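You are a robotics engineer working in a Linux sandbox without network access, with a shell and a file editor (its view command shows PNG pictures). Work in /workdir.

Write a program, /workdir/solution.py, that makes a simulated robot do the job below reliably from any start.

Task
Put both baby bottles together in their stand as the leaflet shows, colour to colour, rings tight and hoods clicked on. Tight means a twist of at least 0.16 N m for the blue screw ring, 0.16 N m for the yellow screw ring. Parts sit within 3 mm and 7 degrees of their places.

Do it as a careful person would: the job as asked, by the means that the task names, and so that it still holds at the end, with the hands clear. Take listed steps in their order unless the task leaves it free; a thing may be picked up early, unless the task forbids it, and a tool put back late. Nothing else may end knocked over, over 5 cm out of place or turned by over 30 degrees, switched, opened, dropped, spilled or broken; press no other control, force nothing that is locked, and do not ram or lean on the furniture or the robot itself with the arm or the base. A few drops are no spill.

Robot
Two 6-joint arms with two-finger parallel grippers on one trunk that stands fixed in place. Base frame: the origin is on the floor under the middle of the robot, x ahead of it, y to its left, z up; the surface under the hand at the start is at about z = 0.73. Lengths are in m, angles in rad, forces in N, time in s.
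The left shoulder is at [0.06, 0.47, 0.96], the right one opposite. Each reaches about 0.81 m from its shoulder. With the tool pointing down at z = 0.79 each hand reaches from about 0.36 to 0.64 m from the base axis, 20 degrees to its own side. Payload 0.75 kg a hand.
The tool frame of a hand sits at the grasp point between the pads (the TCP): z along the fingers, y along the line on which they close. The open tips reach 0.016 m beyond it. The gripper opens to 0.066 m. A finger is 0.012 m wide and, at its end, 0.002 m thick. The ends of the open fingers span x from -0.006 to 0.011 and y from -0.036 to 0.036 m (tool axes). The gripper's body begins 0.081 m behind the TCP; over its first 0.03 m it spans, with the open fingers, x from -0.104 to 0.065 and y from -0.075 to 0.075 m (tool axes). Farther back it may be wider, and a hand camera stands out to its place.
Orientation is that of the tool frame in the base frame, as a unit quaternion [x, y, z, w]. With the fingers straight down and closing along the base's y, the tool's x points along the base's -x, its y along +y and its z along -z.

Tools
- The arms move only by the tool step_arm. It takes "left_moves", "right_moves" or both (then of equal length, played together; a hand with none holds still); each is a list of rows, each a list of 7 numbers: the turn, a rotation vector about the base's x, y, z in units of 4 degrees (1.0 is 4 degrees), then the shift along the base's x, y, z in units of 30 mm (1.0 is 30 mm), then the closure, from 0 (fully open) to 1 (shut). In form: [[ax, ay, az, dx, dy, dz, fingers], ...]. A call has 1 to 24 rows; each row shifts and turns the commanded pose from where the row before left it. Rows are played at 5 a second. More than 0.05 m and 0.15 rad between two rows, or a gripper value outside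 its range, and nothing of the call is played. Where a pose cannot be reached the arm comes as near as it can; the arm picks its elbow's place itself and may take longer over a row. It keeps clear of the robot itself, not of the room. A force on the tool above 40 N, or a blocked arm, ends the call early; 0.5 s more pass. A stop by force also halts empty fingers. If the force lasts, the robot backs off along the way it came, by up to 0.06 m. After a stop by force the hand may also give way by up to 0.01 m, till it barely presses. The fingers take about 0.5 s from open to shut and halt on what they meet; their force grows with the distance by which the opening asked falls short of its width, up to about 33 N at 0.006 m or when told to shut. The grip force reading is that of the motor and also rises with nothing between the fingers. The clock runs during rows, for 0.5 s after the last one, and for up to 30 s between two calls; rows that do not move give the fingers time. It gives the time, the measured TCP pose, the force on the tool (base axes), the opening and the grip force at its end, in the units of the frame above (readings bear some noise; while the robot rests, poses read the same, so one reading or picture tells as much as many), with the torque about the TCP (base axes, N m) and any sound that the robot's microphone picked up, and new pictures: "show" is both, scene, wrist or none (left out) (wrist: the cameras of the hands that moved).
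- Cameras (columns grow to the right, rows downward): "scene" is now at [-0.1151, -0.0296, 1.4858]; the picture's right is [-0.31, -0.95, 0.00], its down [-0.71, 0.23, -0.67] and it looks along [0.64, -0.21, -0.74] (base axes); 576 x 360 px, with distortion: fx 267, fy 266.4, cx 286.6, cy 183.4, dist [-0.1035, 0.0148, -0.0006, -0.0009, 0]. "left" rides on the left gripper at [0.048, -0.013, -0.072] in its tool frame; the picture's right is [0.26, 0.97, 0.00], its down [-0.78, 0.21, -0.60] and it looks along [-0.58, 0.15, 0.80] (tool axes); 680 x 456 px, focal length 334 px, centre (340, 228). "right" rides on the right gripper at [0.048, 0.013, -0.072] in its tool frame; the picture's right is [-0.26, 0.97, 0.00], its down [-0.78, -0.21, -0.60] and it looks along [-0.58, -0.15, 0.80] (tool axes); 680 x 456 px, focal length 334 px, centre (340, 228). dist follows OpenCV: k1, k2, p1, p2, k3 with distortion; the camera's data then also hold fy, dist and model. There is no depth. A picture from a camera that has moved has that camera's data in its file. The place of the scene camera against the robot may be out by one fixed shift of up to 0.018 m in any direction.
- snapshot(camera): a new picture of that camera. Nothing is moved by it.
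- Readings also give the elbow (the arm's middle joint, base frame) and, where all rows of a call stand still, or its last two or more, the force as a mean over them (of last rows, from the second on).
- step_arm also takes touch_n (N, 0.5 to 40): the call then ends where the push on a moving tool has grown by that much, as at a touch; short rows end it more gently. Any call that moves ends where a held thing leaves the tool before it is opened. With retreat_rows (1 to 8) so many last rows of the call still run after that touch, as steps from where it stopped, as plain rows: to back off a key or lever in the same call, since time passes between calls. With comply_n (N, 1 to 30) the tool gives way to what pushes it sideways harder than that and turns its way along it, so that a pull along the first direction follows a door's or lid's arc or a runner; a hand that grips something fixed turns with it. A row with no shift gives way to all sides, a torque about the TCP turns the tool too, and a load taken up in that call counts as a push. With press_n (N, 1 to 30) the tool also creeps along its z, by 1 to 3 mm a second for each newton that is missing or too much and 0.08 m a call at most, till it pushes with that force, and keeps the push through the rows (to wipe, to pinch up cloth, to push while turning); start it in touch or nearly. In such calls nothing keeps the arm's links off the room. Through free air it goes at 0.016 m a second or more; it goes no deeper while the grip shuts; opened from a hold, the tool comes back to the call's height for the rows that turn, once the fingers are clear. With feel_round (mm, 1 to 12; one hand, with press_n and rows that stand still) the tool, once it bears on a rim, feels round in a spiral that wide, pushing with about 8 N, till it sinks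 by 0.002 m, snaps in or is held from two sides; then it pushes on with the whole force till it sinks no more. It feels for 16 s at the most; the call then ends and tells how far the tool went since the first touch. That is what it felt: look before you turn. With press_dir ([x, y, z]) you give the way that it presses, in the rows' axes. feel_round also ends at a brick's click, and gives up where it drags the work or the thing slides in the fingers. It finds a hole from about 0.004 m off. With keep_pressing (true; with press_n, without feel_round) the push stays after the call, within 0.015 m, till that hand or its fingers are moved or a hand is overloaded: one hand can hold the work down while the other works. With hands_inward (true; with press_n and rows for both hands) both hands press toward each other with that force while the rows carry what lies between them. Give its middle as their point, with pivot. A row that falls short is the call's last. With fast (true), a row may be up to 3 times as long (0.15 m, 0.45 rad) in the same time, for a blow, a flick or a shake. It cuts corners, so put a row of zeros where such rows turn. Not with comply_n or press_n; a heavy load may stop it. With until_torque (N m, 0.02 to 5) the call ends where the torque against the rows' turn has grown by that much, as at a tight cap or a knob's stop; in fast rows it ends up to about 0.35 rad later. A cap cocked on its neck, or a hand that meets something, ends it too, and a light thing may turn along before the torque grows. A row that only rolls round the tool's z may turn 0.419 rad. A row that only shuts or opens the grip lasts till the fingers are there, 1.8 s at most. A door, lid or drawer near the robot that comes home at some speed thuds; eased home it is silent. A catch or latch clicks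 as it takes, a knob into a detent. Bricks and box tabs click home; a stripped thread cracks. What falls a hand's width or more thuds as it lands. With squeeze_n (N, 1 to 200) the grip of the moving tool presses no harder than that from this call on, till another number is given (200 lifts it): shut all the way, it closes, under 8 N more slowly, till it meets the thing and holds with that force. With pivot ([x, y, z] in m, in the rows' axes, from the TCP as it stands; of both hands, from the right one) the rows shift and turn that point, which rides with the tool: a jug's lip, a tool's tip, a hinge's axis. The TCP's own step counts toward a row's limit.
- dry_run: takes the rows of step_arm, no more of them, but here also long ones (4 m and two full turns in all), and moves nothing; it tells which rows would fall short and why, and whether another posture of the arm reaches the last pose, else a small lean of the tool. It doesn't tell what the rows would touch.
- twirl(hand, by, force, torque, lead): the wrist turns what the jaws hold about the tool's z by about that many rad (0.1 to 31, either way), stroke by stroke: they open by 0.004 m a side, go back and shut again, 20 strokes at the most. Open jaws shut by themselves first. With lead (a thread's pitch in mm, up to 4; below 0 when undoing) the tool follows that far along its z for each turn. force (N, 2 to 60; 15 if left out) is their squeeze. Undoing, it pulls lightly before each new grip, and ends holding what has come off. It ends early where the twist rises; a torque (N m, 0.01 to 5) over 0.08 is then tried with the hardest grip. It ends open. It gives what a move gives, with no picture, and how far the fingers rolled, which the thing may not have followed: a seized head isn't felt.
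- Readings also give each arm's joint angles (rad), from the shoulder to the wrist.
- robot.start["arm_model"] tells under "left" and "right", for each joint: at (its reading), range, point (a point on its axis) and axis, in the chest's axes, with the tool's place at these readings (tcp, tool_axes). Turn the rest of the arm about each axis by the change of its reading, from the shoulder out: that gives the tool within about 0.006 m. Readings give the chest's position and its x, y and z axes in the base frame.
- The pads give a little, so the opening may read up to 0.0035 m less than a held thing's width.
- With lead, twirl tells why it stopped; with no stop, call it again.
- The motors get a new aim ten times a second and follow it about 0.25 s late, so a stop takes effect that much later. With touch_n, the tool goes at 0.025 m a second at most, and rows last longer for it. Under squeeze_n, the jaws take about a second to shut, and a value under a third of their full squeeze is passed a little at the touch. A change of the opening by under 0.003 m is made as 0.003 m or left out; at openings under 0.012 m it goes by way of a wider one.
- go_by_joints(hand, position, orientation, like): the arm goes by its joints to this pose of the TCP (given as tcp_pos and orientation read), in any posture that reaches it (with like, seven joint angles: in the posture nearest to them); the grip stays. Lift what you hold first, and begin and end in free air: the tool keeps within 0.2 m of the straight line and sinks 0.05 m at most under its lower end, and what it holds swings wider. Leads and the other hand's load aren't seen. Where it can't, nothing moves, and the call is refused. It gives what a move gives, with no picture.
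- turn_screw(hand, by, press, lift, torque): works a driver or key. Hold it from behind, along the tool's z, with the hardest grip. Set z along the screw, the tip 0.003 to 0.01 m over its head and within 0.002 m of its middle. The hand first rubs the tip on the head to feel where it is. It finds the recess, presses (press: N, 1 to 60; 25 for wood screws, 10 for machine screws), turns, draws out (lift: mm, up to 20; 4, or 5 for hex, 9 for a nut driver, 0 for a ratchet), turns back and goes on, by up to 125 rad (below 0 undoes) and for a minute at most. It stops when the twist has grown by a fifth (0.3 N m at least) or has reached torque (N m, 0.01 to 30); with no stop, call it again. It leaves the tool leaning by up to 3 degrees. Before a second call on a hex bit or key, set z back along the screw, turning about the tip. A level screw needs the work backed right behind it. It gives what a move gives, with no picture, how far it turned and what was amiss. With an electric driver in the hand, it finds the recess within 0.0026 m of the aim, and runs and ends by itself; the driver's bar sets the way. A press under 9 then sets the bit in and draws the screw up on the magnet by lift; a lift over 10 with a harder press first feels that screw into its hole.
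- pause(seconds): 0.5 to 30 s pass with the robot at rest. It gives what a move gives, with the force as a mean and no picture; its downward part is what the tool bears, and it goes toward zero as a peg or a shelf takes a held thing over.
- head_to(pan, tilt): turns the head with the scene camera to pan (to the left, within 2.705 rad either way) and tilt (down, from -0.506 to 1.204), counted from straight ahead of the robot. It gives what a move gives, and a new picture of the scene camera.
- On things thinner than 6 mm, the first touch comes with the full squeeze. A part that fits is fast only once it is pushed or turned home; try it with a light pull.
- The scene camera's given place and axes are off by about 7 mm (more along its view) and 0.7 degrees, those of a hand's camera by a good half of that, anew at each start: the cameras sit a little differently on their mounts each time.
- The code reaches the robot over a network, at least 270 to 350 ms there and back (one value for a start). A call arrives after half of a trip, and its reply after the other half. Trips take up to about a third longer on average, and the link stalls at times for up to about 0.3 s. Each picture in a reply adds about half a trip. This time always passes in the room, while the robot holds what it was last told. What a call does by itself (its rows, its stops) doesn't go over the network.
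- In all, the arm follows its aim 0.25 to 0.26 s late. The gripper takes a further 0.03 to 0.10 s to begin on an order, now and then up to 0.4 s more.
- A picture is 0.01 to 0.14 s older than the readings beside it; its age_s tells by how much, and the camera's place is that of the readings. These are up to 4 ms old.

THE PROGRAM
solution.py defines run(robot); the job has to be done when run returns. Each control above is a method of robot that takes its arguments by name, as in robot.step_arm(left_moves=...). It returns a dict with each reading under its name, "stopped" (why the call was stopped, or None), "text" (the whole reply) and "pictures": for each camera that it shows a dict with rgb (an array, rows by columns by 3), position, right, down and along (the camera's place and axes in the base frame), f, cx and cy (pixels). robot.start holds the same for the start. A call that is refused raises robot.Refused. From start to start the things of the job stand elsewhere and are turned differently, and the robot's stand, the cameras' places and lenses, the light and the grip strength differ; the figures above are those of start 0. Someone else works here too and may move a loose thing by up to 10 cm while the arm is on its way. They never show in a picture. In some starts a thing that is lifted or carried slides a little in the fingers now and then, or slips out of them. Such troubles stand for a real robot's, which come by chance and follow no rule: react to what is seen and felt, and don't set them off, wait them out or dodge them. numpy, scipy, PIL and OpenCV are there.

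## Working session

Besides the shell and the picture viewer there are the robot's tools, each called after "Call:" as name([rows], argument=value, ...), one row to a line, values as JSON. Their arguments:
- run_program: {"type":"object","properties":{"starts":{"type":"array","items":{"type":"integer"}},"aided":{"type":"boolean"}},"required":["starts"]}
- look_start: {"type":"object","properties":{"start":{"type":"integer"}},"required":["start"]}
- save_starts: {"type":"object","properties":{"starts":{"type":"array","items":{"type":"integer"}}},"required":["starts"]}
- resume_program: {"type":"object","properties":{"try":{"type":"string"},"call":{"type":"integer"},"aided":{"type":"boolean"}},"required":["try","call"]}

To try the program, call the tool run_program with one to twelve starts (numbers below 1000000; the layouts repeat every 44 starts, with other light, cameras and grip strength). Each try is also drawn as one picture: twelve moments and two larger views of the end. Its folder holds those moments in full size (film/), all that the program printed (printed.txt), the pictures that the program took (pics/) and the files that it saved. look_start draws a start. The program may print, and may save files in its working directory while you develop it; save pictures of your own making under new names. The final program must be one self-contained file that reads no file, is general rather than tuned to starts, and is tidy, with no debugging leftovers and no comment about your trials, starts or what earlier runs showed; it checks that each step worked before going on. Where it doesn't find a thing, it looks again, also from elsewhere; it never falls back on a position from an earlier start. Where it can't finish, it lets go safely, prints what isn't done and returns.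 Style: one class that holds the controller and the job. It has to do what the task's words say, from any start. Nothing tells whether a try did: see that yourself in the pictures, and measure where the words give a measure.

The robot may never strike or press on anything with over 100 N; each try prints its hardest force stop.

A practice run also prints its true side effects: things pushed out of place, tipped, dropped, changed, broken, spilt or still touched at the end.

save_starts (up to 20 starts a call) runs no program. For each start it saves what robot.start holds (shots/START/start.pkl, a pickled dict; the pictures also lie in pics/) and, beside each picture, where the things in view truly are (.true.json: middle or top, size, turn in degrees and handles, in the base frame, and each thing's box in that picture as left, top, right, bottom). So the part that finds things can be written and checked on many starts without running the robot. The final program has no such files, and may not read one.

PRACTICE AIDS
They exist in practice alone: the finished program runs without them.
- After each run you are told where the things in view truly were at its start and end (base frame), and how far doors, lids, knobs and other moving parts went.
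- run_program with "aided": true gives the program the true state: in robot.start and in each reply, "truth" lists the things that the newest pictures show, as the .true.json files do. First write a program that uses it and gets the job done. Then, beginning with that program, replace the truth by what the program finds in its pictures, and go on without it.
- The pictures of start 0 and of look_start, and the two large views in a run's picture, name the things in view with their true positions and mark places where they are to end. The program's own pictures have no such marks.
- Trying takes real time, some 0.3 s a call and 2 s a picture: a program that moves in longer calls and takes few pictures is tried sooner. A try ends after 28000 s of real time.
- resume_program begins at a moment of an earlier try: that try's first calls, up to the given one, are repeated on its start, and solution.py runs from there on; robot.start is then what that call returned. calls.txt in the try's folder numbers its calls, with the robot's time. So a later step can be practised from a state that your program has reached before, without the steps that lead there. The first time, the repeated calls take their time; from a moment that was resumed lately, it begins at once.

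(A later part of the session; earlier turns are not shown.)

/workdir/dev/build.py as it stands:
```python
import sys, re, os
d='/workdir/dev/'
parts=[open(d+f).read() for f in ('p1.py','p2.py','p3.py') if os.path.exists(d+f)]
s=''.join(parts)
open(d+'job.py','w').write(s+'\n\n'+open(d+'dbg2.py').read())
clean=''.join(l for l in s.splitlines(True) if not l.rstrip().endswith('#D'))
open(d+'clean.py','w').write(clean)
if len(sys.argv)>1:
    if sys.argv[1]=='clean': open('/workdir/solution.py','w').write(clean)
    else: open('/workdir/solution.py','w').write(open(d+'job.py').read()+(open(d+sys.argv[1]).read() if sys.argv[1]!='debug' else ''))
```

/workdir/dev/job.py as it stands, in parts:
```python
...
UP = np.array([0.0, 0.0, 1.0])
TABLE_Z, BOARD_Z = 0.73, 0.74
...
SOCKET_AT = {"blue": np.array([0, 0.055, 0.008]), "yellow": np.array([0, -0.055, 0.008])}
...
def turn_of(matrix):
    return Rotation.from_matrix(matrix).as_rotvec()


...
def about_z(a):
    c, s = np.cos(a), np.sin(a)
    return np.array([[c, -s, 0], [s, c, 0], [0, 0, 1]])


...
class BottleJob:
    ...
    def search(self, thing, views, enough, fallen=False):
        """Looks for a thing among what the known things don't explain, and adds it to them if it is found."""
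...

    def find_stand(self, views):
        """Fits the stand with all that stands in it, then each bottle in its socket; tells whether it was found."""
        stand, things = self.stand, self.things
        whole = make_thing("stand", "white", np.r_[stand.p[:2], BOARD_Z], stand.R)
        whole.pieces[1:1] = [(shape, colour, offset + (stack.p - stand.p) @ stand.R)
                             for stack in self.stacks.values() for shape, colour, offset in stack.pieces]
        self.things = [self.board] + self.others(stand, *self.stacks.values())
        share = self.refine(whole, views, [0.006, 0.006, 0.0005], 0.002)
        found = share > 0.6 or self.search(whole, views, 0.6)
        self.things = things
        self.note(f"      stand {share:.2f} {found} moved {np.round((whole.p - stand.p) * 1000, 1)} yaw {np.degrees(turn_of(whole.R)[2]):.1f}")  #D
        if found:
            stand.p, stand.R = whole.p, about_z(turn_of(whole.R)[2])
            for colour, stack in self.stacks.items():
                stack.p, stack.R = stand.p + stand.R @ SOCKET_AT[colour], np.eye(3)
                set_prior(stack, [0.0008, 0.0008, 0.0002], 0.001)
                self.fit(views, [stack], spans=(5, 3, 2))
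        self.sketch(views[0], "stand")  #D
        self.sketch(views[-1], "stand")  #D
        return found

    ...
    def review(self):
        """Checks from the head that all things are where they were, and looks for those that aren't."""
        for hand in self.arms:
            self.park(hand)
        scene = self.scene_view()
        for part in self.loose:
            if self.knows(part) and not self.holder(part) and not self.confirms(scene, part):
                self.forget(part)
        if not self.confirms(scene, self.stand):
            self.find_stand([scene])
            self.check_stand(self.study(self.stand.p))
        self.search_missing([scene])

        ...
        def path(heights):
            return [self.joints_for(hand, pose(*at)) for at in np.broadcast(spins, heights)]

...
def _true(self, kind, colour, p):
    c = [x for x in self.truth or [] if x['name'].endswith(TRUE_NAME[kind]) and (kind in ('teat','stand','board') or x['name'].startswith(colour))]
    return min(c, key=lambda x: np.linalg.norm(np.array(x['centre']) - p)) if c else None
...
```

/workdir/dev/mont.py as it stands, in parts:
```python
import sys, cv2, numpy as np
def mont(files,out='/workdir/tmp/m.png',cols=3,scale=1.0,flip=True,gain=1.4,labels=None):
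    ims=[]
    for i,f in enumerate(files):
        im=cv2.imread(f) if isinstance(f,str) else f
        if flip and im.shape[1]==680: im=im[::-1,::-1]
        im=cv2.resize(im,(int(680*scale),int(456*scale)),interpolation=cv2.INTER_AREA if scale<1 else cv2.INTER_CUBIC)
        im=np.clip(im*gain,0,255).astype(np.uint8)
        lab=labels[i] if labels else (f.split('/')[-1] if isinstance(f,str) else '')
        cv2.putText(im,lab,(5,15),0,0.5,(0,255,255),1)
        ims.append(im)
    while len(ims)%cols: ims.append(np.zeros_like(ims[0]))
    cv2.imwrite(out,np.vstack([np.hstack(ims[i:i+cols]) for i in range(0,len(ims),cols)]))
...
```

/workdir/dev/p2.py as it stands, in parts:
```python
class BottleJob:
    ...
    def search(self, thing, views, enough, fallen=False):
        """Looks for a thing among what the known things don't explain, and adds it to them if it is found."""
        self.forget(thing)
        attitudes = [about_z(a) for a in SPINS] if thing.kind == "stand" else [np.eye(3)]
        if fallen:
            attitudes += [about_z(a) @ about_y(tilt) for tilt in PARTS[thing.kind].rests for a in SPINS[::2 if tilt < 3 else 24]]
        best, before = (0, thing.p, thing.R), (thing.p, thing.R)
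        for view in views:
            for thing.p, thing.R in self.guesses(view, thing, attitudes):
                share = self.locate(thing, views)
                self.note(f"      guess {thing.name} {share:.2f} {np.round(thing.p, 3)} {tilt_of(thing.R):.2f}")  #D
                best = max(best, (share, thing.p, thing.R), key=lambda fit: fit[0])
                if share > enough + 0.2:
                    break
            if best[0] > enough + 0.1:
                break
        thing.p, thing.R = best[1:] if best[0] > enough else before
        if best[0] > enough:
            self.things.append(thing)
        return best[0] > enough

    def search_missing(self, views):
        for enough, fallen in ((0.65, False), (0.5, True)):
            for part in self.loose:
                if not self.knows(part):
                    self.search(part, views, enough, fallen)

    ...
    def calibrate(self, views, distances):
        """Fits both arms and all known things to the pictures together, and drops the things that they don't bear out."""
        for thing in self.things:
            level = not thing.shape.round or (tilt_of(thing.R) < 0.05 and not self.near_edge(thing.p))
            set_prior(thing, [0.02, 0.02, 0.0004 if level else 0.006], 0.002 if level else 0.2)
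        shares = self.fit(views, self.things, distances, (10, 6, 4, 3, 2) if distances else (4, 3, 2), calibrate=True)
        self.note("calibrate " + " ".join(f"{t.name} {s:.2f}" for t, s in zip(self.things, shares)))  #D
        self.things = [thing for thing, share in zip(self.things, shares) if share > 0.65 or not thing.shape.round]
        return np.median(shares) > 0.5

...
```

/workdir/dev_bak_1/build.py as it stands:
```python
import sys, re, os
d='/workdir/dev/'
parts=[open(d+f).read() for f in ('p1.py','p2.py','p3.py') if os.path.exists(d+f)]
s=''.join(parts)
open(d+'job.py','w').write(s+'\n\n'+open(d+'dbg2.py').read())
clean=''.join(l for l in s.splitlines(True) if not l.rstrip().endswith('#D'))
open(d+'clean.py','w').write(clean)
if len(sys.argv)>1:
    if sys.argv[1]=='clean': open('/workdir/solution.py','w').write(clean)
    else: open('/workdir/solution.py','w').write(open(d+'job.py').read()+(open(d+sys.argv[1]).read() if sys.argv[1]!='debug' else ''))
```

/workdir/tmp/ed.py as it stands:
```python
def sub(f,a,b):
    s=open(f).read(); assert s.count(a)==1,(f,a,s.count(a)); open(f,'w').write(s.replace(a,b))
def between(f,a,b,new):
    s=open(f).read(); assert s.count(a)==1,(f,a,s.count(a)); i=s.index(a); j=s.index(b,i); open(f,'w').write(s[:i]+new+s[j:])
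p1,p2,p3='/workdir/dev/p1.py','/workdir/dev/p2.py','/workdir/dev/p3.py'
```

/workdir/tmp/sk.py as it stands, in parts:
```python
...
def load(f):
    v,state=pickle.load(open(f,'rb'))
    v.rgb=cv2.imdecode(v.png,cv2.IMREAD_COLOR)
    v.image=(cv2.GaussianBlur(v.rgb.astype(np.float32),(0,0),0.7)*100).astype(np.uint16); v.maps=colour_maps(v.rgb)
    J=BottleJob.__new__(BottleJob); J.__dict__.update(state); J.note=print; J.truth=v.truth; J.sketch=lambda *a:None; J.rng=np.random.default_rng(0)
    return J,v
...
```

```bash
cd /workdir && python3 - <<'E'
import sys; sys.path.insert(0,'/workdir/tmp')
from ed import *
sub(p3,'def find_stand(self, views):','def find_stand(self, views, anywhere=False):')
sub(p3,'''[(shape, colour, offset + (stack.p - stand.p) @ stand.R)
                             for stack in self.stacks.values() for shape, colour, offset in stack.pieces]''','''[(shape, shade, offset + SOCKET_AT[colour])
                             for colour, stack in self.stacks.items() for shape, shade, offset in stack.pieces]''')
sub(p3,'found = share > 0.6 or self.search(whole, views, 0.6)','found = share > 0.58 or anywhere and self.search(whole, views, 0.55)')
sub(p3,'self.find_stand([scene])','self.find_stand([scene], anywhere=True)')
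E
python3 dev/build.py debug; cat > tmp/st.py <<'E'
import sys; sys.path.insert(0,'tmp')
from sk import *
from job import _true
rng=np.random.default_rng(0)
for run in sys.argv[1:]:
    off=None
    for f in sorted(glob.glob(f'runs/{run}/dbg/0*_held.pkl'))[::4]+sorted(glob.glob(f'runs/{run}/dbg/0*_ring.pkl'))[::2]:
        J,v=load(f); msg=[]; J.note=msg.append
        a=_true(J,'stand','',0)
        if not a: continue
        if off is None: off=(J.stand.p-a['centre'])*[1,1,0]; print(off)
        s=''
        for k in range(3):
            J.stand.p=np.r_[a['centre'][:2],BOARD_Z]+off+rng.normal(0,.003,3)*[1,1,0]; J.stand.R=about_z(np.radians(a['yaw']+90+rng.normal(0,1.5)))
            for c,st in J.stacks.items():
                b=_true(J,'ring',c,0)
                for i,pc in enumerate(st.pieces):
                    if i==2 and b: st.pieces[2]=(*pc[:2],UP*(b['foot_top_z'][0]-.748))
            J.find_stand([v])
            s+=' | '+msg[-1].split()[1]+f" {np.degrees(turn_of(J.stand.R)[2])-a['yaw']-90:.1f}"
            for c,st in J.stacks.items():
                b=_true(J,'bottle',c,0)
                if b: s+=f" {c[0]}{np.round((st.p-b['centre']-off)[:2]*1000,1)}"
        print(f[-13:-4],s)
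E
python3 tmp/st.py 033_start0 033_start13 | cut -c1-170
```

```text
[ 0.00366261 -0.00010268 -0.        ]
0065_held  | 0.95 0.3 | 0.92 0.3 | 0.87 0.7
0095_held  | 0.70 -0.2 b[0.3 1.2] | 0.69 -0.2 b[0.3 1.2] | 0.69 -0.2 b[0.3 1.2]
0107_held  | 0.68 -0.9 b[-1.4 -0.2] | 0.71 -0.9 b[-1.4 -0.2] | 0.68 -0.3 b[-1.4 -0. ]
0133_held  | 0.84 -0.0 b[ 0.1 -0.6] y[-0.4 -0.1] | 0.74 0.3 b[-0.8 -0.9] y[-0.4 -0.1] | 0.84 -0.0 b[ 0.1 -0.6] y[-0.4 -0.1]
0166_held  | 0.72 -1.0 b[ 0.4 -0.3] y[-1.9 -0.2] | 0.76 -0.4 b[ 0.4 -0.5] y[-0.1  0.1] | 0.75 -0.4 b[ 0.4 -0.5] y[-0.1  0.1]
0199_held  | 0.66 0.5 b[-0.8 -1.7] y[ 0.1 -0.6] | 0.65 0.5 b[-0.8 -1.7] y[ 0.2 -0.6] | 0.65 0.5 b[-0.8 -1.8] y[ 0.2 -0.6]
0213_held  | 0.57 -2.0 b[-0.4 -1.1] y[-0.6 -0.6] | 0.60 0.1 b[ 0.4 -0.1] y[ 0.2 -0.3] | 0.63 0.4 b[ 0.3 -0.3] y[ 0.6 -0.8]
0231_held  | 0.45 1.9 b[-1.3  1.2] y[1.4 0. ] | 0.51 2.4 b[-1.3  1.2] y[1.4 0. ] | 0.47 1.5 b[-1.3  1.2] y[1.4 0. ]
0363_held  | 0.66 0.8 b[ 0.4 -0.9] y[ 0.7 -0.6] | 0.66 0.9 b[ 0.4 -1. ] y[ 0.8 -0.6] | 0.69 1.0 b[ 0.4 -0.8] y[ 0.9 -0.5]
0562_held  | 0.83 -0.1 b[-0.8 -0.1] y[-0.3 -0.1] | 0.84 -0.1 b[-0.8 -0.1] y[-0.3 -0.1] | 0.84 -0.1 b[-0.8 -0.1] y[-0.3 -0.1]
0620_held  | 0.76 -0.1 b[-1.5 -2.5] y[-0.2 -0.2] | 0.78 -0.1 b[-1.5 -2.5] y[-0.2 -0.2] | 0.77 -0.1 b[-1.5 -2.5] y[-0.2 -0.2]
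0630_held  | 0.83 -0.6 b[-1.   0.2] y[-0.2  0.1] | 0.84 -0.6 b[-1.   0.2] y[-0.2  0.1] | 0.84 -0.6 b[-1.   0.2] y[-0.2  0.1]
0237_ring  | 0.79 0.6 b[ 0.7 -0.6] y[ 0.7 -0.9] | 0.80 0.7 b[ 0.7 -0.6] y[ 0.8 -0.7] | 0.80 0.6 b[ 0.7 -0.6] y[ 0.7 -0.9]
0269_ring  | 0.78 0.6 b[ 1.1 -0.6] y[ 0.9 -1.1] | 0.78 0.6 b[ 1.1 -0.6] y[ 1.  -1.1] | 0.78 0.6 b[ 1.1 -0.6] y[ 1.  -1.2]
0305_ring  | 0.75 0.8 b[ 0.3 -1.2] y[ 0.8 -1.5] | 0.74 0.8 b[ 0.3 -1.2] y[ 0.9 -1.6] | 0.74 0.8 b[ 0.3 -1.2] y[ 0.8 -1.6]
0336_ring  | 0.76 0.6 b[ 1.1 -1.6] y[ 1.1 -1.2] | 0.77 0.6 b[ 1.1 -1.6] y[ 1.1 -1.1] | 0.77 0.6 b[ 1.1 -1.6] y[ 1.1 -1.1]
0382_ring  | 0.73 0.2 b[-0.7 -1. ] y[ 0.2 -1.2] | 0.74 0.2 b[-0.7 -1. ] y[ 0.2 -1.2] | 0.74 0.2 b[-0.7 -1. ] y[ 0.2 -1.2]
0420_ring  | 0.71 0.1 b[-0.  -1.2] y[ 0.8 -1.4] | 0.69 0.0 b[-0.  -1.3] y[ 0.8 -1.4] | 0.70 -0.0 b[-0.  -1.3] y[ 0.8 -1.4]
0461_ring  | 0.69 -0.1 b[ 0.1 -1.7] y[ 0.7 -0.8] | 0.71 -0.1 b[ 0.1 -1.7] y[ 0.8 -0.8] | 0.69 -0.2 b[ 0.1 -1.7] y[ 0.7 -0.8]
0487_ring  | 0.74 -0.2 b[-0.3 -1.3] y[ 0.2 -1.5] | 0.79 -0.3 b[-0.3 -1.1] y[ 0.2 -1.5] | 0.75 -0.2 b[-0.3 -1.3] y[ 0.2 -1.5]
[-0.00496295  0.00100325 -0.        ]
0069_held  | 0.86 0.1 | 0.86 0.1 | 0.86 0.2
0101_held  | 0.71 -0.1 b[-0.9  0.7] | 0.71 -0.0 b[-1.4  0.8] | 0.71 -0.1 b[-1.   0.7]
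0131_held  | 0.81 -0.5 b[-1.2  0.3] y[-2.5 -0.6] | 0.83 -0.6 b[-1.2  0.3] y[-2.5 -0.6] | 0.84 -0.6 b[-1.2  0.3] y[-2.5 -0.7]
0178_held  | 0.80 -0.1 b[-0.6  1.1] y[-0.8  0.4] | 0.80 -0.1 b[-0.6  1. ] y[-0.8  0.4] | 0.80 -0.1 b[-0.6  1.1] y[-0.8  0.4]
0205_held  | 0.80 -1.2 b[-0.7  0.6] y[-3.2  0.6] | 0.80 -1.2 b[-0.7  0.6] y[-3.1  0.6] | 0.79 -1.2 b[-0.7  0.6] y[-3.1  0.6]
0368_held  | 0.71 -0.9 b[-0.6  0.6] y[-3.5 -0.1] | 0.71 -0.9 b[-0.6  0.6] y[-3.6 -0.1] | 0.71 -0.9 b[-0.6  0.6] y[-3.6 -0.1]
0454_held  | 0.73 0.1 b[-0.6  0.7] y[-0.6 -0.1] | 0.66 -0.9 b[-0.6  0.7] y[-3.3  0.1] | 0.70 -0.4 b[-0.6  0.6] y[-2.9  0. ]
0225_ring  | 0.77 0.3 b[-1.2 -0.5] y[-1.   0.2] | 0.76 0.3 b[-1.2 -0.5] y[-1.   0.2] | 0.77 0.3 b[-1.2 -0.5] y[-1.   0.2]
0257_ring  | 0.73 -0.0 b[-1.5 -0.3] y[-1.6 -0.6] | 0.72 0.0 b[-1.5 -0.3] y[-1.5 -0.5] | 0.72 -0.0 b[-1.5 -0.3] y[-1.5 -0.5]
0285_ring  | 0.76 0.1 b[-1.8 -0.4] y[-1.6 -0.2] | 0.76 0.1 b[-1.8 -0.4] y[-1.6 -0.2] | 0.76 0.1 b[-1.8 -0.4] y[-1.6 -0.2]
0320_ring  | 0.67 -0.2 b[-1.4 -0.2] y[-1.5 -0.5] | 0.67 -0.2 b[-1.4 -0.2] y[-1.5 -0.6] | 0.67 -0.2 b[-1.4 -0.2] y[-1.5 -0.6]
0351_ring  | 0.68 -0.3 b[-1.  -0.4] y[-1.1 -0.7] | 0.70 -0.3 b[-1.  -0.4] y[-1.  -0.7] | 0.69 -0.3 b[-1.  -0.4] y[-1.1 -0.8]
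```

```bash
cd /workdir && python3 - <<'E'
import sys; sys.path.insert(0,'/workdir/tmp')
from ed import *
sub(p2,'if share > enough + 0.2:','if share > 0.88:')
sub(p2,'if best[0] > enough + 0.1:','if best[0] > 0.8:')
sub(p2,'((0.65, False), (0.5, True))','((0.78, False), (0.55, True))')
sub(p2,'if share > 0.65 or not thing.shape.round','if share > (0.78 if distances else 0.55) or not thing.shape.round')
E
python3 dev/build.py debug; ls runs | tail -12 | tr '\n' ' '; for r in $(ls -d runs/*_start41 runs/*_start5 | tail -4); do if [ -f $r/survey.pkl ]; then echo $r; python3 tmp/id.py ${r#runs/} q | cut -c1-120 | head -14; fi; done
```

```text
027_start13 028_start13 029_start13 030_start13 031_start0 031_start41 031_start5 032_start0 033_start0 033_start1 033_start13 033_start2 runs/031_start41
True 5.403167818
True 24.78629152
  green board    [ 0.424 -0.116  0.734] err [ 4.1 -1.1 -1.1] tilt 0.1 true 0 low 0.0000
  white stand    [ 0.454 -0.116  0.758] err [ 3.7 -1.1 -0.7] tilt 0.0 true 0 low 0.0000
  blue bottle    [ 0.555 -0.07   0.796] err [ 3.9 -1.6  0.2] tilt 0.1 true 0 low 0.7402
  yellow bottle  [ 0.534 -0.296  0.797] err [ 3.2 -1.5  0.6] tilt 0.1 true 0 low 0.7406
  tan teat       [ 0.36  -0.202  0.765] err [ 3.7 -1.   0.9] tilt 0.0 true 0 low 0.7402
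  blue ring      [ 0.319 -0.304  0.75 ] err [ 3.4 -1.   0.1] tilt 0.0 true 0 low 0.7396
  yellow ring    [0.329 0.009 0.75 ] err [ 4.3 -0.7  0.1] tilt 0.0 true 0 low 0.7396
  blue hood      [0.386 0.105 0.764] err [ 4.6 -0.9 -0.2] tilt 0.0 true 0 low 0.7398
  yellow hood    [ 0.426 -0.304  0.764] err [ 3.4 -1.2  0.2] tilt 0.0 true 0 low 0.7401
  tan teat       [ 0.619 -0.153  0.745] err [ 4.1 -2.   0.7] tilt 111.3 true 111 low 0.7303
missing []
left [ 0.0005 -0.0038  0.0036 -0.0132 -0.0606  0.0471  0.0006  0.003  -0.0032 -0.0044  0.0056  0.0005 -0.0055  0.0016  0
runs/031_start5
True 6.010697595
True 14.332210366
  green board    [ 0.421 -0.017  0.734] err [ 1.5 -2.2 -1. ] tilt 0.1 true 0 low 0.0000
  white stand    [ 0.451 -0.017  0.758] err [ 1.2 -1.9 -0.9] tilt 0.2 true 0 low 0.0000
  blue bottle    [0.551 0.051 0.796] err [ 1.4 -2.2 -0.1] tilt 0.1 true 0 low 0.7398
  yellow bottle  [ 0.336 -0.094  0.796] err [ 1.3 -1.9  0.2] tilt 0.1 true 0 low 0.7402
  tan teat       [0.353 0.037 0.765] err [ 1.4 -1.8  1.2] tilt 0.0 true 0 low 0.7405
  tan teat       [ 0.36  -0.315  0.759] err [ 0.4 -1.7 -0.2] tilt 23.5 true 23 low 0.7293
  blue ring      [ 0.403 -0.211  0.75 ] err [ 1.1 -1.9  0.4] tilt 0.0 true 0 low 0.7399
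  yellow ring    [0.332 0.213 0.751] err [ 1.8 -1.9  0.8] tilt 0.0 true 0 low 0.7402
  blue hood      [0.483 0.161 0.764] err [ 1.7 -2.   0.5] tilt 0.0 true 0 low 0.7405
  yellow hood    [ 0.5   -0.286  0.763] err [ 1.  -2.1 -0.5] tilt 0.0 true 0 low 0.7395
missing []
left [-0.0091  0.0011 -0.0017  0.0217  0.003   0.0342  0.0009  0.0022 -0.0001  0.0087 -0.0078  0.0003  0.0023 -0.0022  0
```

```bash
cd /workdir; ls; ls dev tmp | head -80; wc -l dev/p1.py dev/p2.py dev/p3.py dev/dbg2.py solution.py; ls runs | tail -8
```

```text
dev
dev_bak_1
pics
runs
shots
solution.py
start0
tmp
dev:
__pycache__
ba.py
base.py
build.py
clean.py
core.py
dbg.py
dbg2.py
exp.py
job.py
kin.py
mont.py
p1.py
p2.py
p3.py
r_survey.py
refit.py
vis.py

tmp:
a.png
an.py
an2.py
an3.py
b.png
cal.pkl
cal_010_start1.pkl
cal_012_start13.pkl
crop.py
ed.py
f1.py
held.py
hood.py
id.py
k1.py
k2.py
lay.py
m.png
m1.png
m2.png
n.py
pa.txt
par.json
pb.txt
plan.py
plan2.py
s1.py
s2.py
s3.py
s4.py
sk.py
snd.py
st.py
t1.py
t2.py
t3.py
t4.py
t5.py
tq.py
unconf.py
v1.py
   480 dev/p1.py
   458 dev/p2.py
   521 dev/p3.py
    49 dev/dbg2.py
  1510 solution.py
  3018 total
031_start0
031_start41
031_start5
032_start0
033_start0
033_start1
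033_start13
033_start2
```

```bash
cd /workdir; cat dev/p1.py
```

```text
"""Puts two baby bottles together in their stand: bottles, teats, screw rings, hoods.

The hand cameras calibrate the arms against the parts. Every part is then fitted to the pictures
as a solid of revolution: before it is gripped, while it is held, and after it is let go.
"""
from types import SimpleNamespace

import cv2
import numpy as np
from scipy.spatial.transform import Rotation

UP = np.array([0.0, 0.0, 1.0])
TABLE_Z, BOARD_Z = 0.73, 0.74
WORK_AREA = np.array([[0.16, -0.66], [0.70, 0.45]])

SHOULDER = {"left": np.array([0.06, 0.47, 0.96]), "right": np.array([0.06, -0.47, 0.96])}
PARK = {"left": np.array([0.30, 0.44, 1.05]), "right": np.array([0.30, -0.47, 1.05])}
HEAD_POSES = ((-0.1, 0.85), (0.1, 0.95), (-0.3, 0.95))
UPPER_ARM, FOREARM, HAND, UPPER_ARM_BEND = 0.30594, 0.30, 0.1997, 0.1974
REACH, FINGERTIP, OPENING = 0.593, 0.016, 0.066
JOINT_RANGE = np.array([[-2.2, -0.3, 0.1, -1.9, 0.3, -2.85], [2.2, 1.2, 2.6, 1.9, 2.1, 2.85]])
SAG, RUN_UP = np.array([0, 0.013, 0.004, 0, 0, 0]), np.array([0, 0.04, 0.02, 0, 0, 0])
STIFFNESS = np.array([120.0, 230.0, 200.0, 25.0, 40.0, 15.0])
# Joint offsets, the camera's shift and turn on its mount, the shift of the arm's base.
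CALIBRATION_SPREAD = np.array([.012, .008, .008, .04, .04, .05] + [.004] * 3 + [.007] * 3 + [.007, .004, .002])

COLOURS = ("blue", "yellow", "tan", "green", "white", "dark")
DARK = COLOURS.index("dark")
SILHOUETTE, HOLE, CREASE = range(3)
SOCKET_AT = {"blue": np.array([0, 0.055, 0.008]), "yellow": np.array([0, -0.055, 0.008])}

# In the leaflet's order. Heights count from the part's foot: low is where the fingertips end, and the fingers cross
# the axis a depth behind their tips. Seat is the height over the bottle's foot at which the part is let go; it is
# lined up for the last time at gap over that, and is clear of everything under it at clear. Sway is how far a
# picture may turn it in the fingers, and rests are the tilts at which it can lie.
PARTS = {
    "bottle": SimpleNamespace(low=0.058, depth=0.012, width=0.054, squeeze=20, seat=0.0, gap=0.036, clear=0.045,
                              within=0.0012, sway=0.08, rests=(1.57, np.pi)),
    "teat": SimpleNamespace(low=0.0135, depth=0.006, width=0.0316, squeeze=6, seat=0.1058, gap=0.011, clear=0.035,
                            within=0.0008, sway=0.08, rests=(0.96, 1.97)),
    "ring": SimpleNamespace(low=0.003, depth=0.006, width=0.054, squeeze=30, seat=0.107, gap=0.013, clear=0.056,
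                            within=0.0006, sway=0.08, rests=(1.57, np.pi)),
    "hood": SimpleNamespace(low=0.008, depth=0.010, width=0.0531, squeeze=10, seat=0.1148, gap=0.012, clear=0.050,
                            within=0.0007, sway=0.004, rests=(1.57, np.pi)),
}
ORDER = [(kind, colour) for kind in PARTS for colour in SOCKET_AT]
SOFT = ("teat", "hood")
COLLAR = SimpleNamespace(low=0.0152, depth=0.006, width=0.0472, squeeze=200)
RING_HOME, PITCH, SCREW_PRESS, TWIST = 0.1005, 0.003, 26.0, 0.16
LEANS, SPINS, RELAY_EFFORT = np.arange(-13, 14) * 0.2, np.arange(24) * np.pi / 12, 0.5


# Geometry

def unit(v):
    return v / np.maximum(np.linalg.norm(v, axis=-1, keepdims=True), 1e-12)


def sigmoid(x):
    return 1 / (1 + np.exp(-np.clip(x, -30, 30)))


def turn(vector):
    return cv2.Rodrigues(np.asarray(vector, float))[0]


def turn_of(matrix):
    return Rotation.from_matrix(matrix).as_rotvec()


def about_y(a):
    c, s = np.cos(a), np.sin(a)
    return np.array([[c, 0, s], [0, 1, 0], [-s, 0, c]])


def about_z(a):
    c, s = np.cos(a), np.sin(a)
    return np.array([[c, -s, 0], [s, c, 0], [0, 0, 1]])


def turn_between(a, b):
    axis = np.cross(a, b)
    if np.linalg.norm(axis) < 1e-9:
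        return np.eye(3) if a @ b > 0 else about_y(np.pi)
    return turn(unit(axis) * np.arctan2(np.linalg.norm(axis), a @ b))


def tilt_of(axes):
    return np.arccos(np.clip(axes[2, 2], -1, 1))


def compose(a, b):
    """The pose b, given in the frame a, in the frame that a is given in. A pose is a point and axes."""
    return a[0] + a[1] @ b[0], a[1] @ b[1]


def invert(pose):
    return -pose[0] @ pose[1], pose[1].T


def raised(pose, height):
    return pose[0] + height * UP, pose[1]


def spun(pose, angle):
    return pose[0], pose[1] @ about_z(angle)


def bearing(hand, p):
    return np.arctan2(p[1] - SHOULDER[hand][1], p[0] - SHOULDER[hand][0])


# The arm

def tool_axes(heading, lean):
    """Fingers down, closing across the heading, their tips leaning along it."""
    return about_z(heading) @ about_y(np.pi - lean)


def grasp_of(hold, lean):
    """The tool's pose in the frame of a part that it grips."""
    depth = max(hold.depth, 0.009 * np.sin(lean) ** 4)
    crossing = hold.low + 0.006 * abs(np.sin(lean)) + depth * max(np.cos(lean), 0)
    axes = tool_axes(0, lean)
    return crossing * UP - (FINGERTIP - depth) * axes[:, 2], axes


def forward(hand, q):
    waist = about_z(q[0])
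    forearm = waist @ about_y(q[1] + q[2])
    axes = forearm @ about_z(q[3]) @ about_y(q[4]) @ about_z(q[5])
    elbow = SHOULDER[hand] + UPPER_ARM * waist @ about_y(q[1] + UPPER_ARM_BEND)[:, 2]
    return elbow + FOREARM * forearm[:, 2] + HAND * axes[:, 2], axes


def inverse(hand, p, axes):
    wrist = p - HAND * axes[:, 2] - SHOULDER[hand]
    d = np.clip(np.linalg.norm(wrist), 0.05, UPPER_ARM + FOREARM - 0.003)
    waist = np.arctan2(wrist[1], wrist[0])
    slope = np.arctan2(np.hypot(wrist[0], wrist[1]), wrist[2])
    upper = slope - np.arccos((UPPER_ARM ** 2 + d * d - FOREARM ** 2) / (2 * UPPER_ARM * d))
    fore = slope + np.arccos((FOREARM ** 2 + d * d - UPPER_ARM ** 2) / (2 * FOREARM * d))
    rest = (about_z(waist) @ about_y(fore)).T @ axes
    roll, pitch = np.arctan2(rest[1, 2], rest[0, 2]), np.arccos(np.clip(rest[2, 2], -1, 1))
    rest = (about_z(roll) @ about_y(pitch)).T @ rest
    shoulder = upper - UPPER_ARM_BEND
    return np.array([waist, shoulder, fore - shoulder, roll, pitch, np.arctan2(rest[1, 0], rest[0, 0])])


def jacobian(hand, q):
    p, axes = forward(hand, q)
    moved = [forward(hand, q + d) for d in np.eye(6) * 1e-5]
    return np.column_stack([np.r_[a - p, turn_of(b @ axes.T)] for a, b in moved]) / 1e-5


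def camera_mount(hand):
    side = 1 if hand == "right" else -1
    right, along = unit(np.array([-0.256 * side, 0.9666, 0])), unit(np.array([-0.5767, -0.153 * side, 0.8027]))
    down = unit(np.cross(along, right))
    return np.array([0.0485, 0.013 * side, -0.0724]), np.column_stack([np.cross(down, along), down, along])


def gripper_points():
    """Points that span the open gripper, in its tool frame."""
    fingers = [(x, side * (OPENING / 2 + thick), FINGERTIP - s) for s in np.arange(0, 0.09, 0.011) for side in (-1, 1)
               for x in (-0.006 - 0.15 * s, 0.006 + 0.25 * s) for thick in (0, 0.003 + 0.38 * s)]
    boxes = [((-0.035, -0.075, -0.12), (0.035, 0.075, -0.081)), ((-0.104, -0.045, -0.13), (0.04, 0.045, -0.081)),
             ((0.035, -0.035, -0.12), (0.07, 0.035, -0.068)), ((-0.05, -0.04, -0.22), (0.04, 0.04, -0.13))]
    grids = [np.meshgrid(*(np.linspace(a, b, 2 + int((b - a) / 0.03)) for a, b in zip(*box))) for box in boxes]
    return np.vstack([fingers] + [np.reshape(grid, (3, -1)).T for grid in grids])


GRIPPER = gripper_points()


# The things

def lathe(points, creases=()):
    """A solid of revolution from its section in mm, listed outward along the foot and then upward."""
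    rz = np.array(points, float) / 1000
    sides = np.diff(rz, axis=0)
    normal = np.unwrap(np.arctan2(-sides[:, 0], sides[:, 1]))
    samples = [[*(rz[i] + t * side), normal[i]] for i, side in enumerate(sides)
               for t in np.linspace(0, 1, int(np.ceil(np.linalg.norm(side) / 0.003)) + 1)]
    radius, height = rz.max(0)
    section = np.zeros((int(height * 4000) + 4, int(radius * 4000) + 4), np.uint8)
    cv2.fillPoly(section, [np.round(rz * 64000).astype(np.int32)], 1, shift=4)
    section = cv2.erode(section, np.ones((3, 3), np.uint8), borderType=cv2.BORDER_REPLICATE) > 0
    hull = [(r * np.cos(a), r * np.sin(a), z) for r, z in rz if r > 0 for a in np.arange(12) * np.pi / 6]
    return SimpleNamespace(round=True, radius=radius, height=height, samples=np.array(samples), section=section,
                           hull=np.array(hull), creases=[(*rz[i], normal[i - 1], normal[i]) for i in creases])


def slab(length, width, height):
    return SimpleNamespace(round=False, half=np.array([length, width]) / 2000, height=height / 1000)


SHAPES = {
    "bottle": lathe([(0, 0), (24, 0), (27, 3), (27, 89.5), (21.2, 101), (21.2, 112), (18.8, 112), (18.8, 4), (0, 4)], (5, 6)),
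    "teat": lathe([(0, 0), (17, 0), (17, 6.4), (21.4, 6.4), (21.4, 9.5), (15.8, 9.5), (15.8, 20), (14.1, 26.2), (10.4, 31),
                   (5.5, 33.5), (6.4, 43.5), (5.4, 47.1), (2.9, 49.1), (0, 49.5)], (4,)),
    "ring": lathe([(22.5, 15.3), (22.5, 0), (27.1, 0), (27.1, 14), (23.6, 14), (23.6, 21), (16.5, 21), (16.5, 15.3),
                   (22.5, 15.3)], (3, 5, 6)),
    "hood": lathe([(0, 0), (26.8, 0), (26, 30.2), (21.2, 42), (13.6, 47.5), (0, 48)]),
    "socket": lathe([(28, 0), (31.5, 0), (31.5, 30), (28, 30), (28, 0)], (2, 3)),
    "stand": slab(90, 200, 8),
    "board": slab(300, 560, 10),
}


def make_thing(kind, colour, p=(0, 0, 0), axes=np.eye(3)):
    pieces = [(SHAPES[kind], colour, np.zeros(3))]
    if kind == "stand":
        pieces += [(SHAPES["socket"], shade, at) for shade, at in SOCKET_AT.items()]
    return SimpleNamespace(kind=kind, colour=colour, name=f"{colour} {kind}", p=np.array(p, float), R=np.array(axes),
                           shape=SHAPES[kind], pieces=pieces, squash=np.ones(3), prior=None, shifted=False)


def middle_of(thing):
    return thing.p + thing.R[:, 2] * thing.shape.height / 2


def lowest(thing):
    return thing.p[2] + (thing.shape.hull @ thing.R[2]).min()


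def highest(thing):
    return max(thing.p[2] + ((shape.hull + offset) @ thing.R[2]).max() for shape, _, offset in thing.pieces if shape.round)


def set_prior(thing, shift, tilt):
    """How far a thing may be from its present pose, along and about its own axes, in m and rad."""
    spread = np.r_[np.broadcast_to(shift, 3), np.broadcast_to(tilt, 2), 1e-3 if thing.shape.round else 0.1]
    thing.prior = thing.p.copy(), thing.R.copy(), spread


def distance_to(thing, points):
    """The least distance of the points from the boxes and cylinders that enclose a thing."""
    least = np.inf
    for shape, _, offset in thing.pieces:
        local = (points - thing.p) @ thing.R - offset
        aside = np.hypot(local[:, 0], local[:, 1]) - shape.radius if shape.round else (abs(local[:, :2]) - shape.half).max(1)
        beyond = abs(local[:, 2] - shape.height / 2) - shape.height / 2
        least = min(least, np.where((aside > 0) & (beyond > 0), np.hypot(aside, beyond), np.maximum(aside, beyond)).min())
    return least


def hidden_by(shape, points, eye):
    """Which points the solid hides from the eye, both in the solid's frame."""
    hidden = np.zeros(len(points), bool)
    length = np.linalg.norm(eye - points, axis=1)
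    d = (eye - points) / length[:, None]
    a = (d[:, :2] ** 2).sum(1) + 1e-12
    b = (points[:, :2] * d[:, :2]).sum(1)
    root = b * b - a * ((points[:, :2] ** 2).sum(1) - shape.radius ** 2)
    half = np.sqrt(np.maximum(root, 0))
    rise = np.where(abs(d[:, 2]) < 1e-9, 1e-9, d[:, 2])
    low, high = np.sort([-points[:, 2] / rise, (shape.height - points[:, 2]) / rise], axis=0)
    enter = np.maximum(np.maximum((-b - half) / a, low), 0.0008)
    leave = np.minimum(np.minimum((half - b) / a, high), length)
    k = np.flatnonzero((root > 0) & (leave > enter))
    if len(k):
        steps = enter[k, None] + (leave - enter)[k, None] * np.linspace(0, 1, 40)
        at = points[k, None] + steps[..., None] * d[k, None]
        r = np.minimum((np.hypot(at[..., 0], at[..., 1]) * 4000 + 0.5).astype(int), shape.section.shape[1] - 1)
        z = (at[..., 2] * 4000 + 0.5).astype(int)
        hidden[k] = (shape.section[np.clip(z, 0, shape.section.shape[0] - 1), r] & (z > 0)).any(1)
    return hidden


def slab_contour(shape, eye):
    points, normals = [], []
    for axis in (0, 1):
        for side in (-1, 1):
            if side * eye[axis] < shape.half[axis]:
                along = np.arange(0.008 - shape.half[1 - axis], shape.half[1 - axis] - 0.007, 0.006)
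                edge = np.full((len(along), 3), shape.height)
                edge[:, axis], edge[:, 1 - axis] = side * shape.half[axis], along
                normal = unit(np.cross(np.eye(3)[1 - axis], edge - eye))
                points.append(edge)
                normals.append(normal * np.sign(normal[:, axis] * side)[:, None])
    points = np.vstack(points)
    return points, np.vstack(normals), np.full(len(points), SILHOUETTE)


def contour(shape, eye, count):
    """Edge points as the eye sees them, the normals of their planes of sight, and the kind of each edge."""
    if not shape.round:
        return slab_contour(shape, eye)
    distance, facing_eye = max(np.hypot(eye[0], eye[1]), 1e-6), np.arctan2(eye[1], eye[0])
    r, z, angle = shape.samples.T
    nr, nz = np.cos(angle), np.sin(angle)
    phi = (np.arange(count) + 0.5) * 2 * np.pi / count - np.pi
    facing = nr[:, None] * (distance * np.cos(phi) - r[:, None]) + (nz * (eye[2] - z))[:, None]
    step = np.hypot(np.diff(r), np.diff(z))
    i, j = np.nonzero((facing[:-1] * facing[1:] < 0) & ((step < 1e-9) & (np.diff(angle) > 0))[:, None])
    t = facing[i, j] / (facing[i, j] - facing[i + 1, j])
    cosine = (nr * r - nz * (eye[2] - z)) / np.maximum(nr * distance, 1e-9)
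    k = np.flatnonzero((abs(cosine) < 1) & (np.r_[0, step] > 1e-9))
    at = np.r_[i, k, k]
    around = np.r_[phi[j], np.arccos(cosine[k]), -np.arccos(cosine[k])] + facing_eye
    outward = np.r_[nr[i] * (1 - t) + nr[i + 1] * t, nr[k], nr[k]]
    upward = np.r_[nz[i] * (1 - t) + nz[i + 1] * t, nz[k], nz[k]]
    points = [np.column_stack([r[at] * np.cos(around), r[at] * np.sin(around), z[at]])]
    normals = [unit(np.column_stack([outward * np.cos(around), outward * np.sin(around), upward]))]
    for radius, height, *faces in shape.creases:
        seen = [np.cos(a) * (distance * np.cos(phi) - radius) + np.sin(a) * (eye[2] - height) > 0 for a in faces]
        around = phi[seen[0] & seen[1]] + facing_eye
        circle = np.column_stack([radius * np.cos(around), radius * np.sin(around), np.full(len(around), height)])
        points.append(circle)
        normal = unit(np.cross(np.cross(UP, circle), circle - eye))
        normals.append(np.where(normal[:, 2:] < 0, normal, -normal))
    points, normals = np.vstack(points), np.vstack(normals)
    edge = np.r_[np.where(outward < -0.01, HOLE, SILHOUETTE), np.full(len(points) - len(at), CREASE)]
    k = ~hidden_by(shape, points + normals * (edge != CREASE)[:, None] * 0.0002, eye)
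    return points[k], normals[k], edge[k]


# Pictures

def colour_maps(rgb):
    """How much each pixel looks like each of COLOURS, from 0 to 255, once the light's cast is taken out."""
    smooth = cv2.GaussianBlur(rgb.astype(np.float32), (0, 0), 1.0)
    logs, light = np.log(smooth + 5), smooth.mean(2)
    red, blue = logs[..., 0] - logs[..., 1], logs[..., 2] - logs[..., 1]
    grey = (abs(red - 0.03) < 0.13) & (abs(blue + 0.1) < 0.14)
    grey &= light > 0.6 * np.percentile(light[::4, ::4], 97)
    cast = (np.median(red[grey]), np.median(blue[grey])) if grey.sum() > 2000 else (0.03, -0.1)
    red, blue = red - np.float32(cast[0]), blue - np.float32(cast[1])
    light = light / np.float32(np.percentile(light[grey], 70) if grey.sum() > 2000 else 125)
    vivid = sigmoid((np.hypot(red, blue) - 0.2) / 0.03) * sigmoid((light - 0.13) / 0.015)
    maps = [sigmoid((blue - red - 0.3) / 0.04) * sigmoid((blue - 0.04) / 0.03),
            sigmoid((-blue - 0.44) / 0.04) * sigmoid((red + 0.06) / 0.03),
            sigmoid((red - 0.11) / 0.015) * sigmoid((blue + 0.48) / 0.03) * sigmoid((-blue - 0.17) / 0.03),
            sigmoid((-red - 0.17) / 0.03) * sigmoid((-0.03 - blue) / 0.03),
            sigmoid((light - 0.5) / 0.05) * (1 - vivid),
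            sigmoid((0.32 - light) / 0.025) * (1 - vivid)]
    return (np.array(maps) * 255).astype(np.uint8)


def project(view, points):
    local = (points - view.p) @ view.R
    return local[..., :2] / np.maximum(local[..., 2:], 1e-3) * view.f + view.centre


def on_level(view, pixels, z):
    """Where the rays through these pixels reach the height z."""
    rays = np.column_stack([(pixels - view.centre) / view.f, np.ones(len(pixels))]) @ view.R.T
    return view.p + rays * (z - view.p[2]) / np.minimum(rays[:, 2:], -1e-3)


def pixels_per_metre(view, p):
    return view.f / max((p - view.p) @ view.R[:, 2], 0.06)


def likeness(view, colour, pixels):
    """The colour maps at these pixels, from 0 to 1; outside the picture all counts as hidden."""
    x, y = np.rint(pixels[..., 0]).astype(int), np.rint(pixels[..., 1]).astype(int)
    height, width = view.maps.shape[1:]
    inside = (x >= 0) & (y >= 0) & (x < width) & (y < height)
    value = view.maps[colour, np.clip(y, 0, height - 1), np.clip(x, 0, width - 1)] / np.float32(255)
    return np.where(inside, value, np.equal(colour, DARK))


def covered(view, things, margin=5):
    """The pixels that the round pieces of these things take up."""
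    mask = np.zeros(view.maps.shape[1:], np.uint8)
    for thing in things:
        for shape, _, offset in thing.pieces:
            if shape.round and (thing.p + thing.R @ offset - view.p) @ view.R[:, 2] > 0.02:
                pixels = project(view, (shape.hull + offset) @ thing.R.T + thing.p)
                cv2.fillConvexPoly(mask, cv2.convexHull(np.clip(pixels, -5000, 5000).astype(np.int32)), 1)
    return cv2.dilate(mask, np.ones((2 * margin + 1,) * 2, np.uint8)) > 0


def outline(view, thing, others=(), count=60):
    """The edges of a thing that the view should show, less what the others hide."""
    eye = (view.p - thing.p) @ thing.R / thing.squash
    parts = []
    for shape, colour, offset in thing.pieces:
        points, normals, edge = contour(shape, eye - offset, count)
        parts.append((points + offset, normals, edge, np.full(len(points), COLOURS.index(colour)), np.full(len(points), len(parts))))
    points, normals, edge, colour, piece = (np.concatenate(x) for x in zip(*parts))
    points, normals = points * thing.squash, normals / thing.squash
    world = points @ thing.R.T + thing.p
    pixels = project(view, world)
    size = np.array(view.maps.shape[:0:-1])
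    depth = (world - view.p) @ view.R[:, 2]
    k = (pixels > 3).all(1) & (pixels < size - 4).all(1) & (depth > 0.02)
    sight = unit(thing.p - view.p)
    for other in [thing] + [other for other in others if other is not thing]:
        if thing.shape.round and np.linalg.norm(np.cross(other.p - view.p, sight)) > 0.2:
            continue
        for index, (shape, _, offset) in enumerate(other.pieces):
            free = k & (piece != index) if other is thing else k
            if shape.round and free.any():
                k[free] = ~hidden_by(shape, (world[free] - other.p) @ other.R - offset, (view.p - other.p) @ other.R - offset)
    return SimpleNamespace(points=points[k], pixels=pixels[k], depth=depth[k], edge=edge[k], colour=colour[k],
                           normals=unit((normals[k] @ thing.R.T @ view.R)[:, :2]))


def match_edges(view, thing, others, span):
    """Looks across each expected edge, span pixels either way, for the edge in the picture."""
    line = outline(view, thing, others)
    if not len(line.points):
        return None
    step = 0.5 if span <= 4 else 1.0
    offsets = np.arange(-span - step, span + step + 0.01, step)
    across, along = line.normals[:, None], line.normals[:, None, ::-1] * [-1, 1]
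    at = line.pixels[:, None] + offsets[:, None] * across
    inner, outer = (sum(cv2.remap(view.image, (at + d * across + k * along).astype(np.float32), None, cv2.INTER_LINEAR,
                                  borderMode=cv2.BORDER_REPLICATE) / np.float32(300) for k in (-1.5, 0, 1.5)) for d in (-0.8, 0.8))
    slope = np.linalg.norm(inner - outer, axis=2)
    contrast = slope / (np.linalg.norm(inner + outer, axis=2) / 2 + 30)
    under_gloss = np.maximum(2.5, 0.0015 * view.f / line.depth)[:, None, None]
    own_inside, own_deeper, own_outside = (likeness(view, line.colour[:, None], at + d * across) for d in (-2.5, -under_gloss, 2.5))
    clear = 1 - likeness(view, DARK, at + 3 * across)
    darker_outside = (inner - outer).sum(2) > 0
    plausible = np.maximum(own_inside, 0.8 * own_deeper) * np.choose(line.edge[:, None], [
        (1 - 0.6 * own_outside) * clear, np.maximum(darker_outside, 1 - own_outside), darker_outside * own_outside])
    peak = np.zeros(slope.shape, bool)
    peak[:, 1:-1] = (slope[:, 1:-1] >= slope[:, :-2]) & (slope[:, 1:-1] > slope[:, 2:])
    score = peak * plausible * np.minimum(contrast / 0.12, 1 + contrast) * np.exp(-0.5 * (offsets / span) ** 2)
    i, j = np.arange(len(at)), np.clip(score.argmax(1), 1, len(offsets) - 2)
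    before, top, after = slope[i, j - 1], slope[i, j], slope[i, j + 1]
    shift = offsets[j] + step * np.clip(0.5 * (before - after) / np.minimum(before - 2 * top + after, -1e-6), -0.5, 0.5)
    k = score[i, j] > 0.12
    inward = np.where(line.edge == HOLE, -1, 1)[:, None]
    visible = (line.edge != CREASE) & (likeness(view, DARK, line.pixels + 3 * inward * line.normals) < 0.5)
    near = abs(shift) < np.maximum(1.8, 0.00045 * view.f / line.depth)
    weights = np.minimum(score[i, j], 1)[k]
    return SimpleNamespace(view=view, thing=thing, points=line.points[k], normals=line.normals[k], scale=span / 4,
                           pixels=(line.pixels + shift[:, None] * line.normals)[k],
                           weights=weights * 4 / max(1, np.sqrt(weights.sum() / 12)) / max(1, span / 2) ** 2,
                           expected=visible.sum(), confirmed=(visible & k & near).sum())


def match_blob(view, thing, others, distance):
    """The shift in the picture, by up to that distance, at which the thing's silhouette best encloses its colour."""
    line = outline(view, thing, others, 32)
    k = np.flatnonzero((line.edge != CREASE) & (line.colour < 3))
    if len(k) < 12:
        return None
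    k = k[::1 + len(k) // 70]
    span = min(distance * pixels_per_metre(view, thing.p), 80)
    step = max(2, span / 12)
    steps = np.arange(-(span // step), span // step + 1) * step
    shifts = np.stack(np.meshgrid(steps, steps), -1).reshape(-1, 1, 2)
    inner, outer = (line.pixels[k] + d * max(3, step) * line.normals[k] + shifts for d in (-1, 1))
    score = ((likeness(view, line.colour[k], inner) - likeness(view, line.colour[k], outer))
             * (1 - likeness(view, DARK, outer))).mean(1)
    best = np.argmax(score - 0.05 * (shifts[:, 0] ** 2).sum(1) / span ** 2)
    if score[best] < 0.25:
        return None
    middle = line.points[k].mean(0)
    pixel = project(view, middle @ thing.R.T + thing.p) + shifts[best, 0]
    return SimpleNamespace(view=view, thing=thing, points=np.array([middle] * 2), normals=np.eye(2), scale=2 * step,
                           pixels=np.array([pixel] * 2), weights=np.full(2, score[best] / 4), score=score[best],
                           shift=shifts[best, 0], count=(line.edge != CREASE).sum())


def twist_equations(match):
    """Normal equations of a match for a shift and a turn of its thing about the base's origin."""
    view, thing = match.view, match.thing
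    world = match.points @ thing.R.T + thing.p
    local = (world - view.p) @ view.R
    miss = ((project(view, world) - match.pixels) * match.normals).sum(1)
    depth = np.maximum(local[:, 2:], 0.01)
    slant = -(match.normals * local[:, :2] / depth).sum(1)
    gradient = np.column_stack([match.normals, slant]) * view.f / depth @ view.R.T
    rows = np.column_stack([gradient, np.cross(world, gradient)])
    weights = match.weights / (1 + (miss / match.scale) ** 2)
    return (rows.T * weights) @ rows, rows.T @ (weights * miss)


def twist_about(p, axes):
    """Maps a shift of p along the given axes and a turn about them to a twist about the origin."""
    return np.block([[axes, np.cross(p, axes.T).T], [np.zeros((3, 3)), axes]])
```

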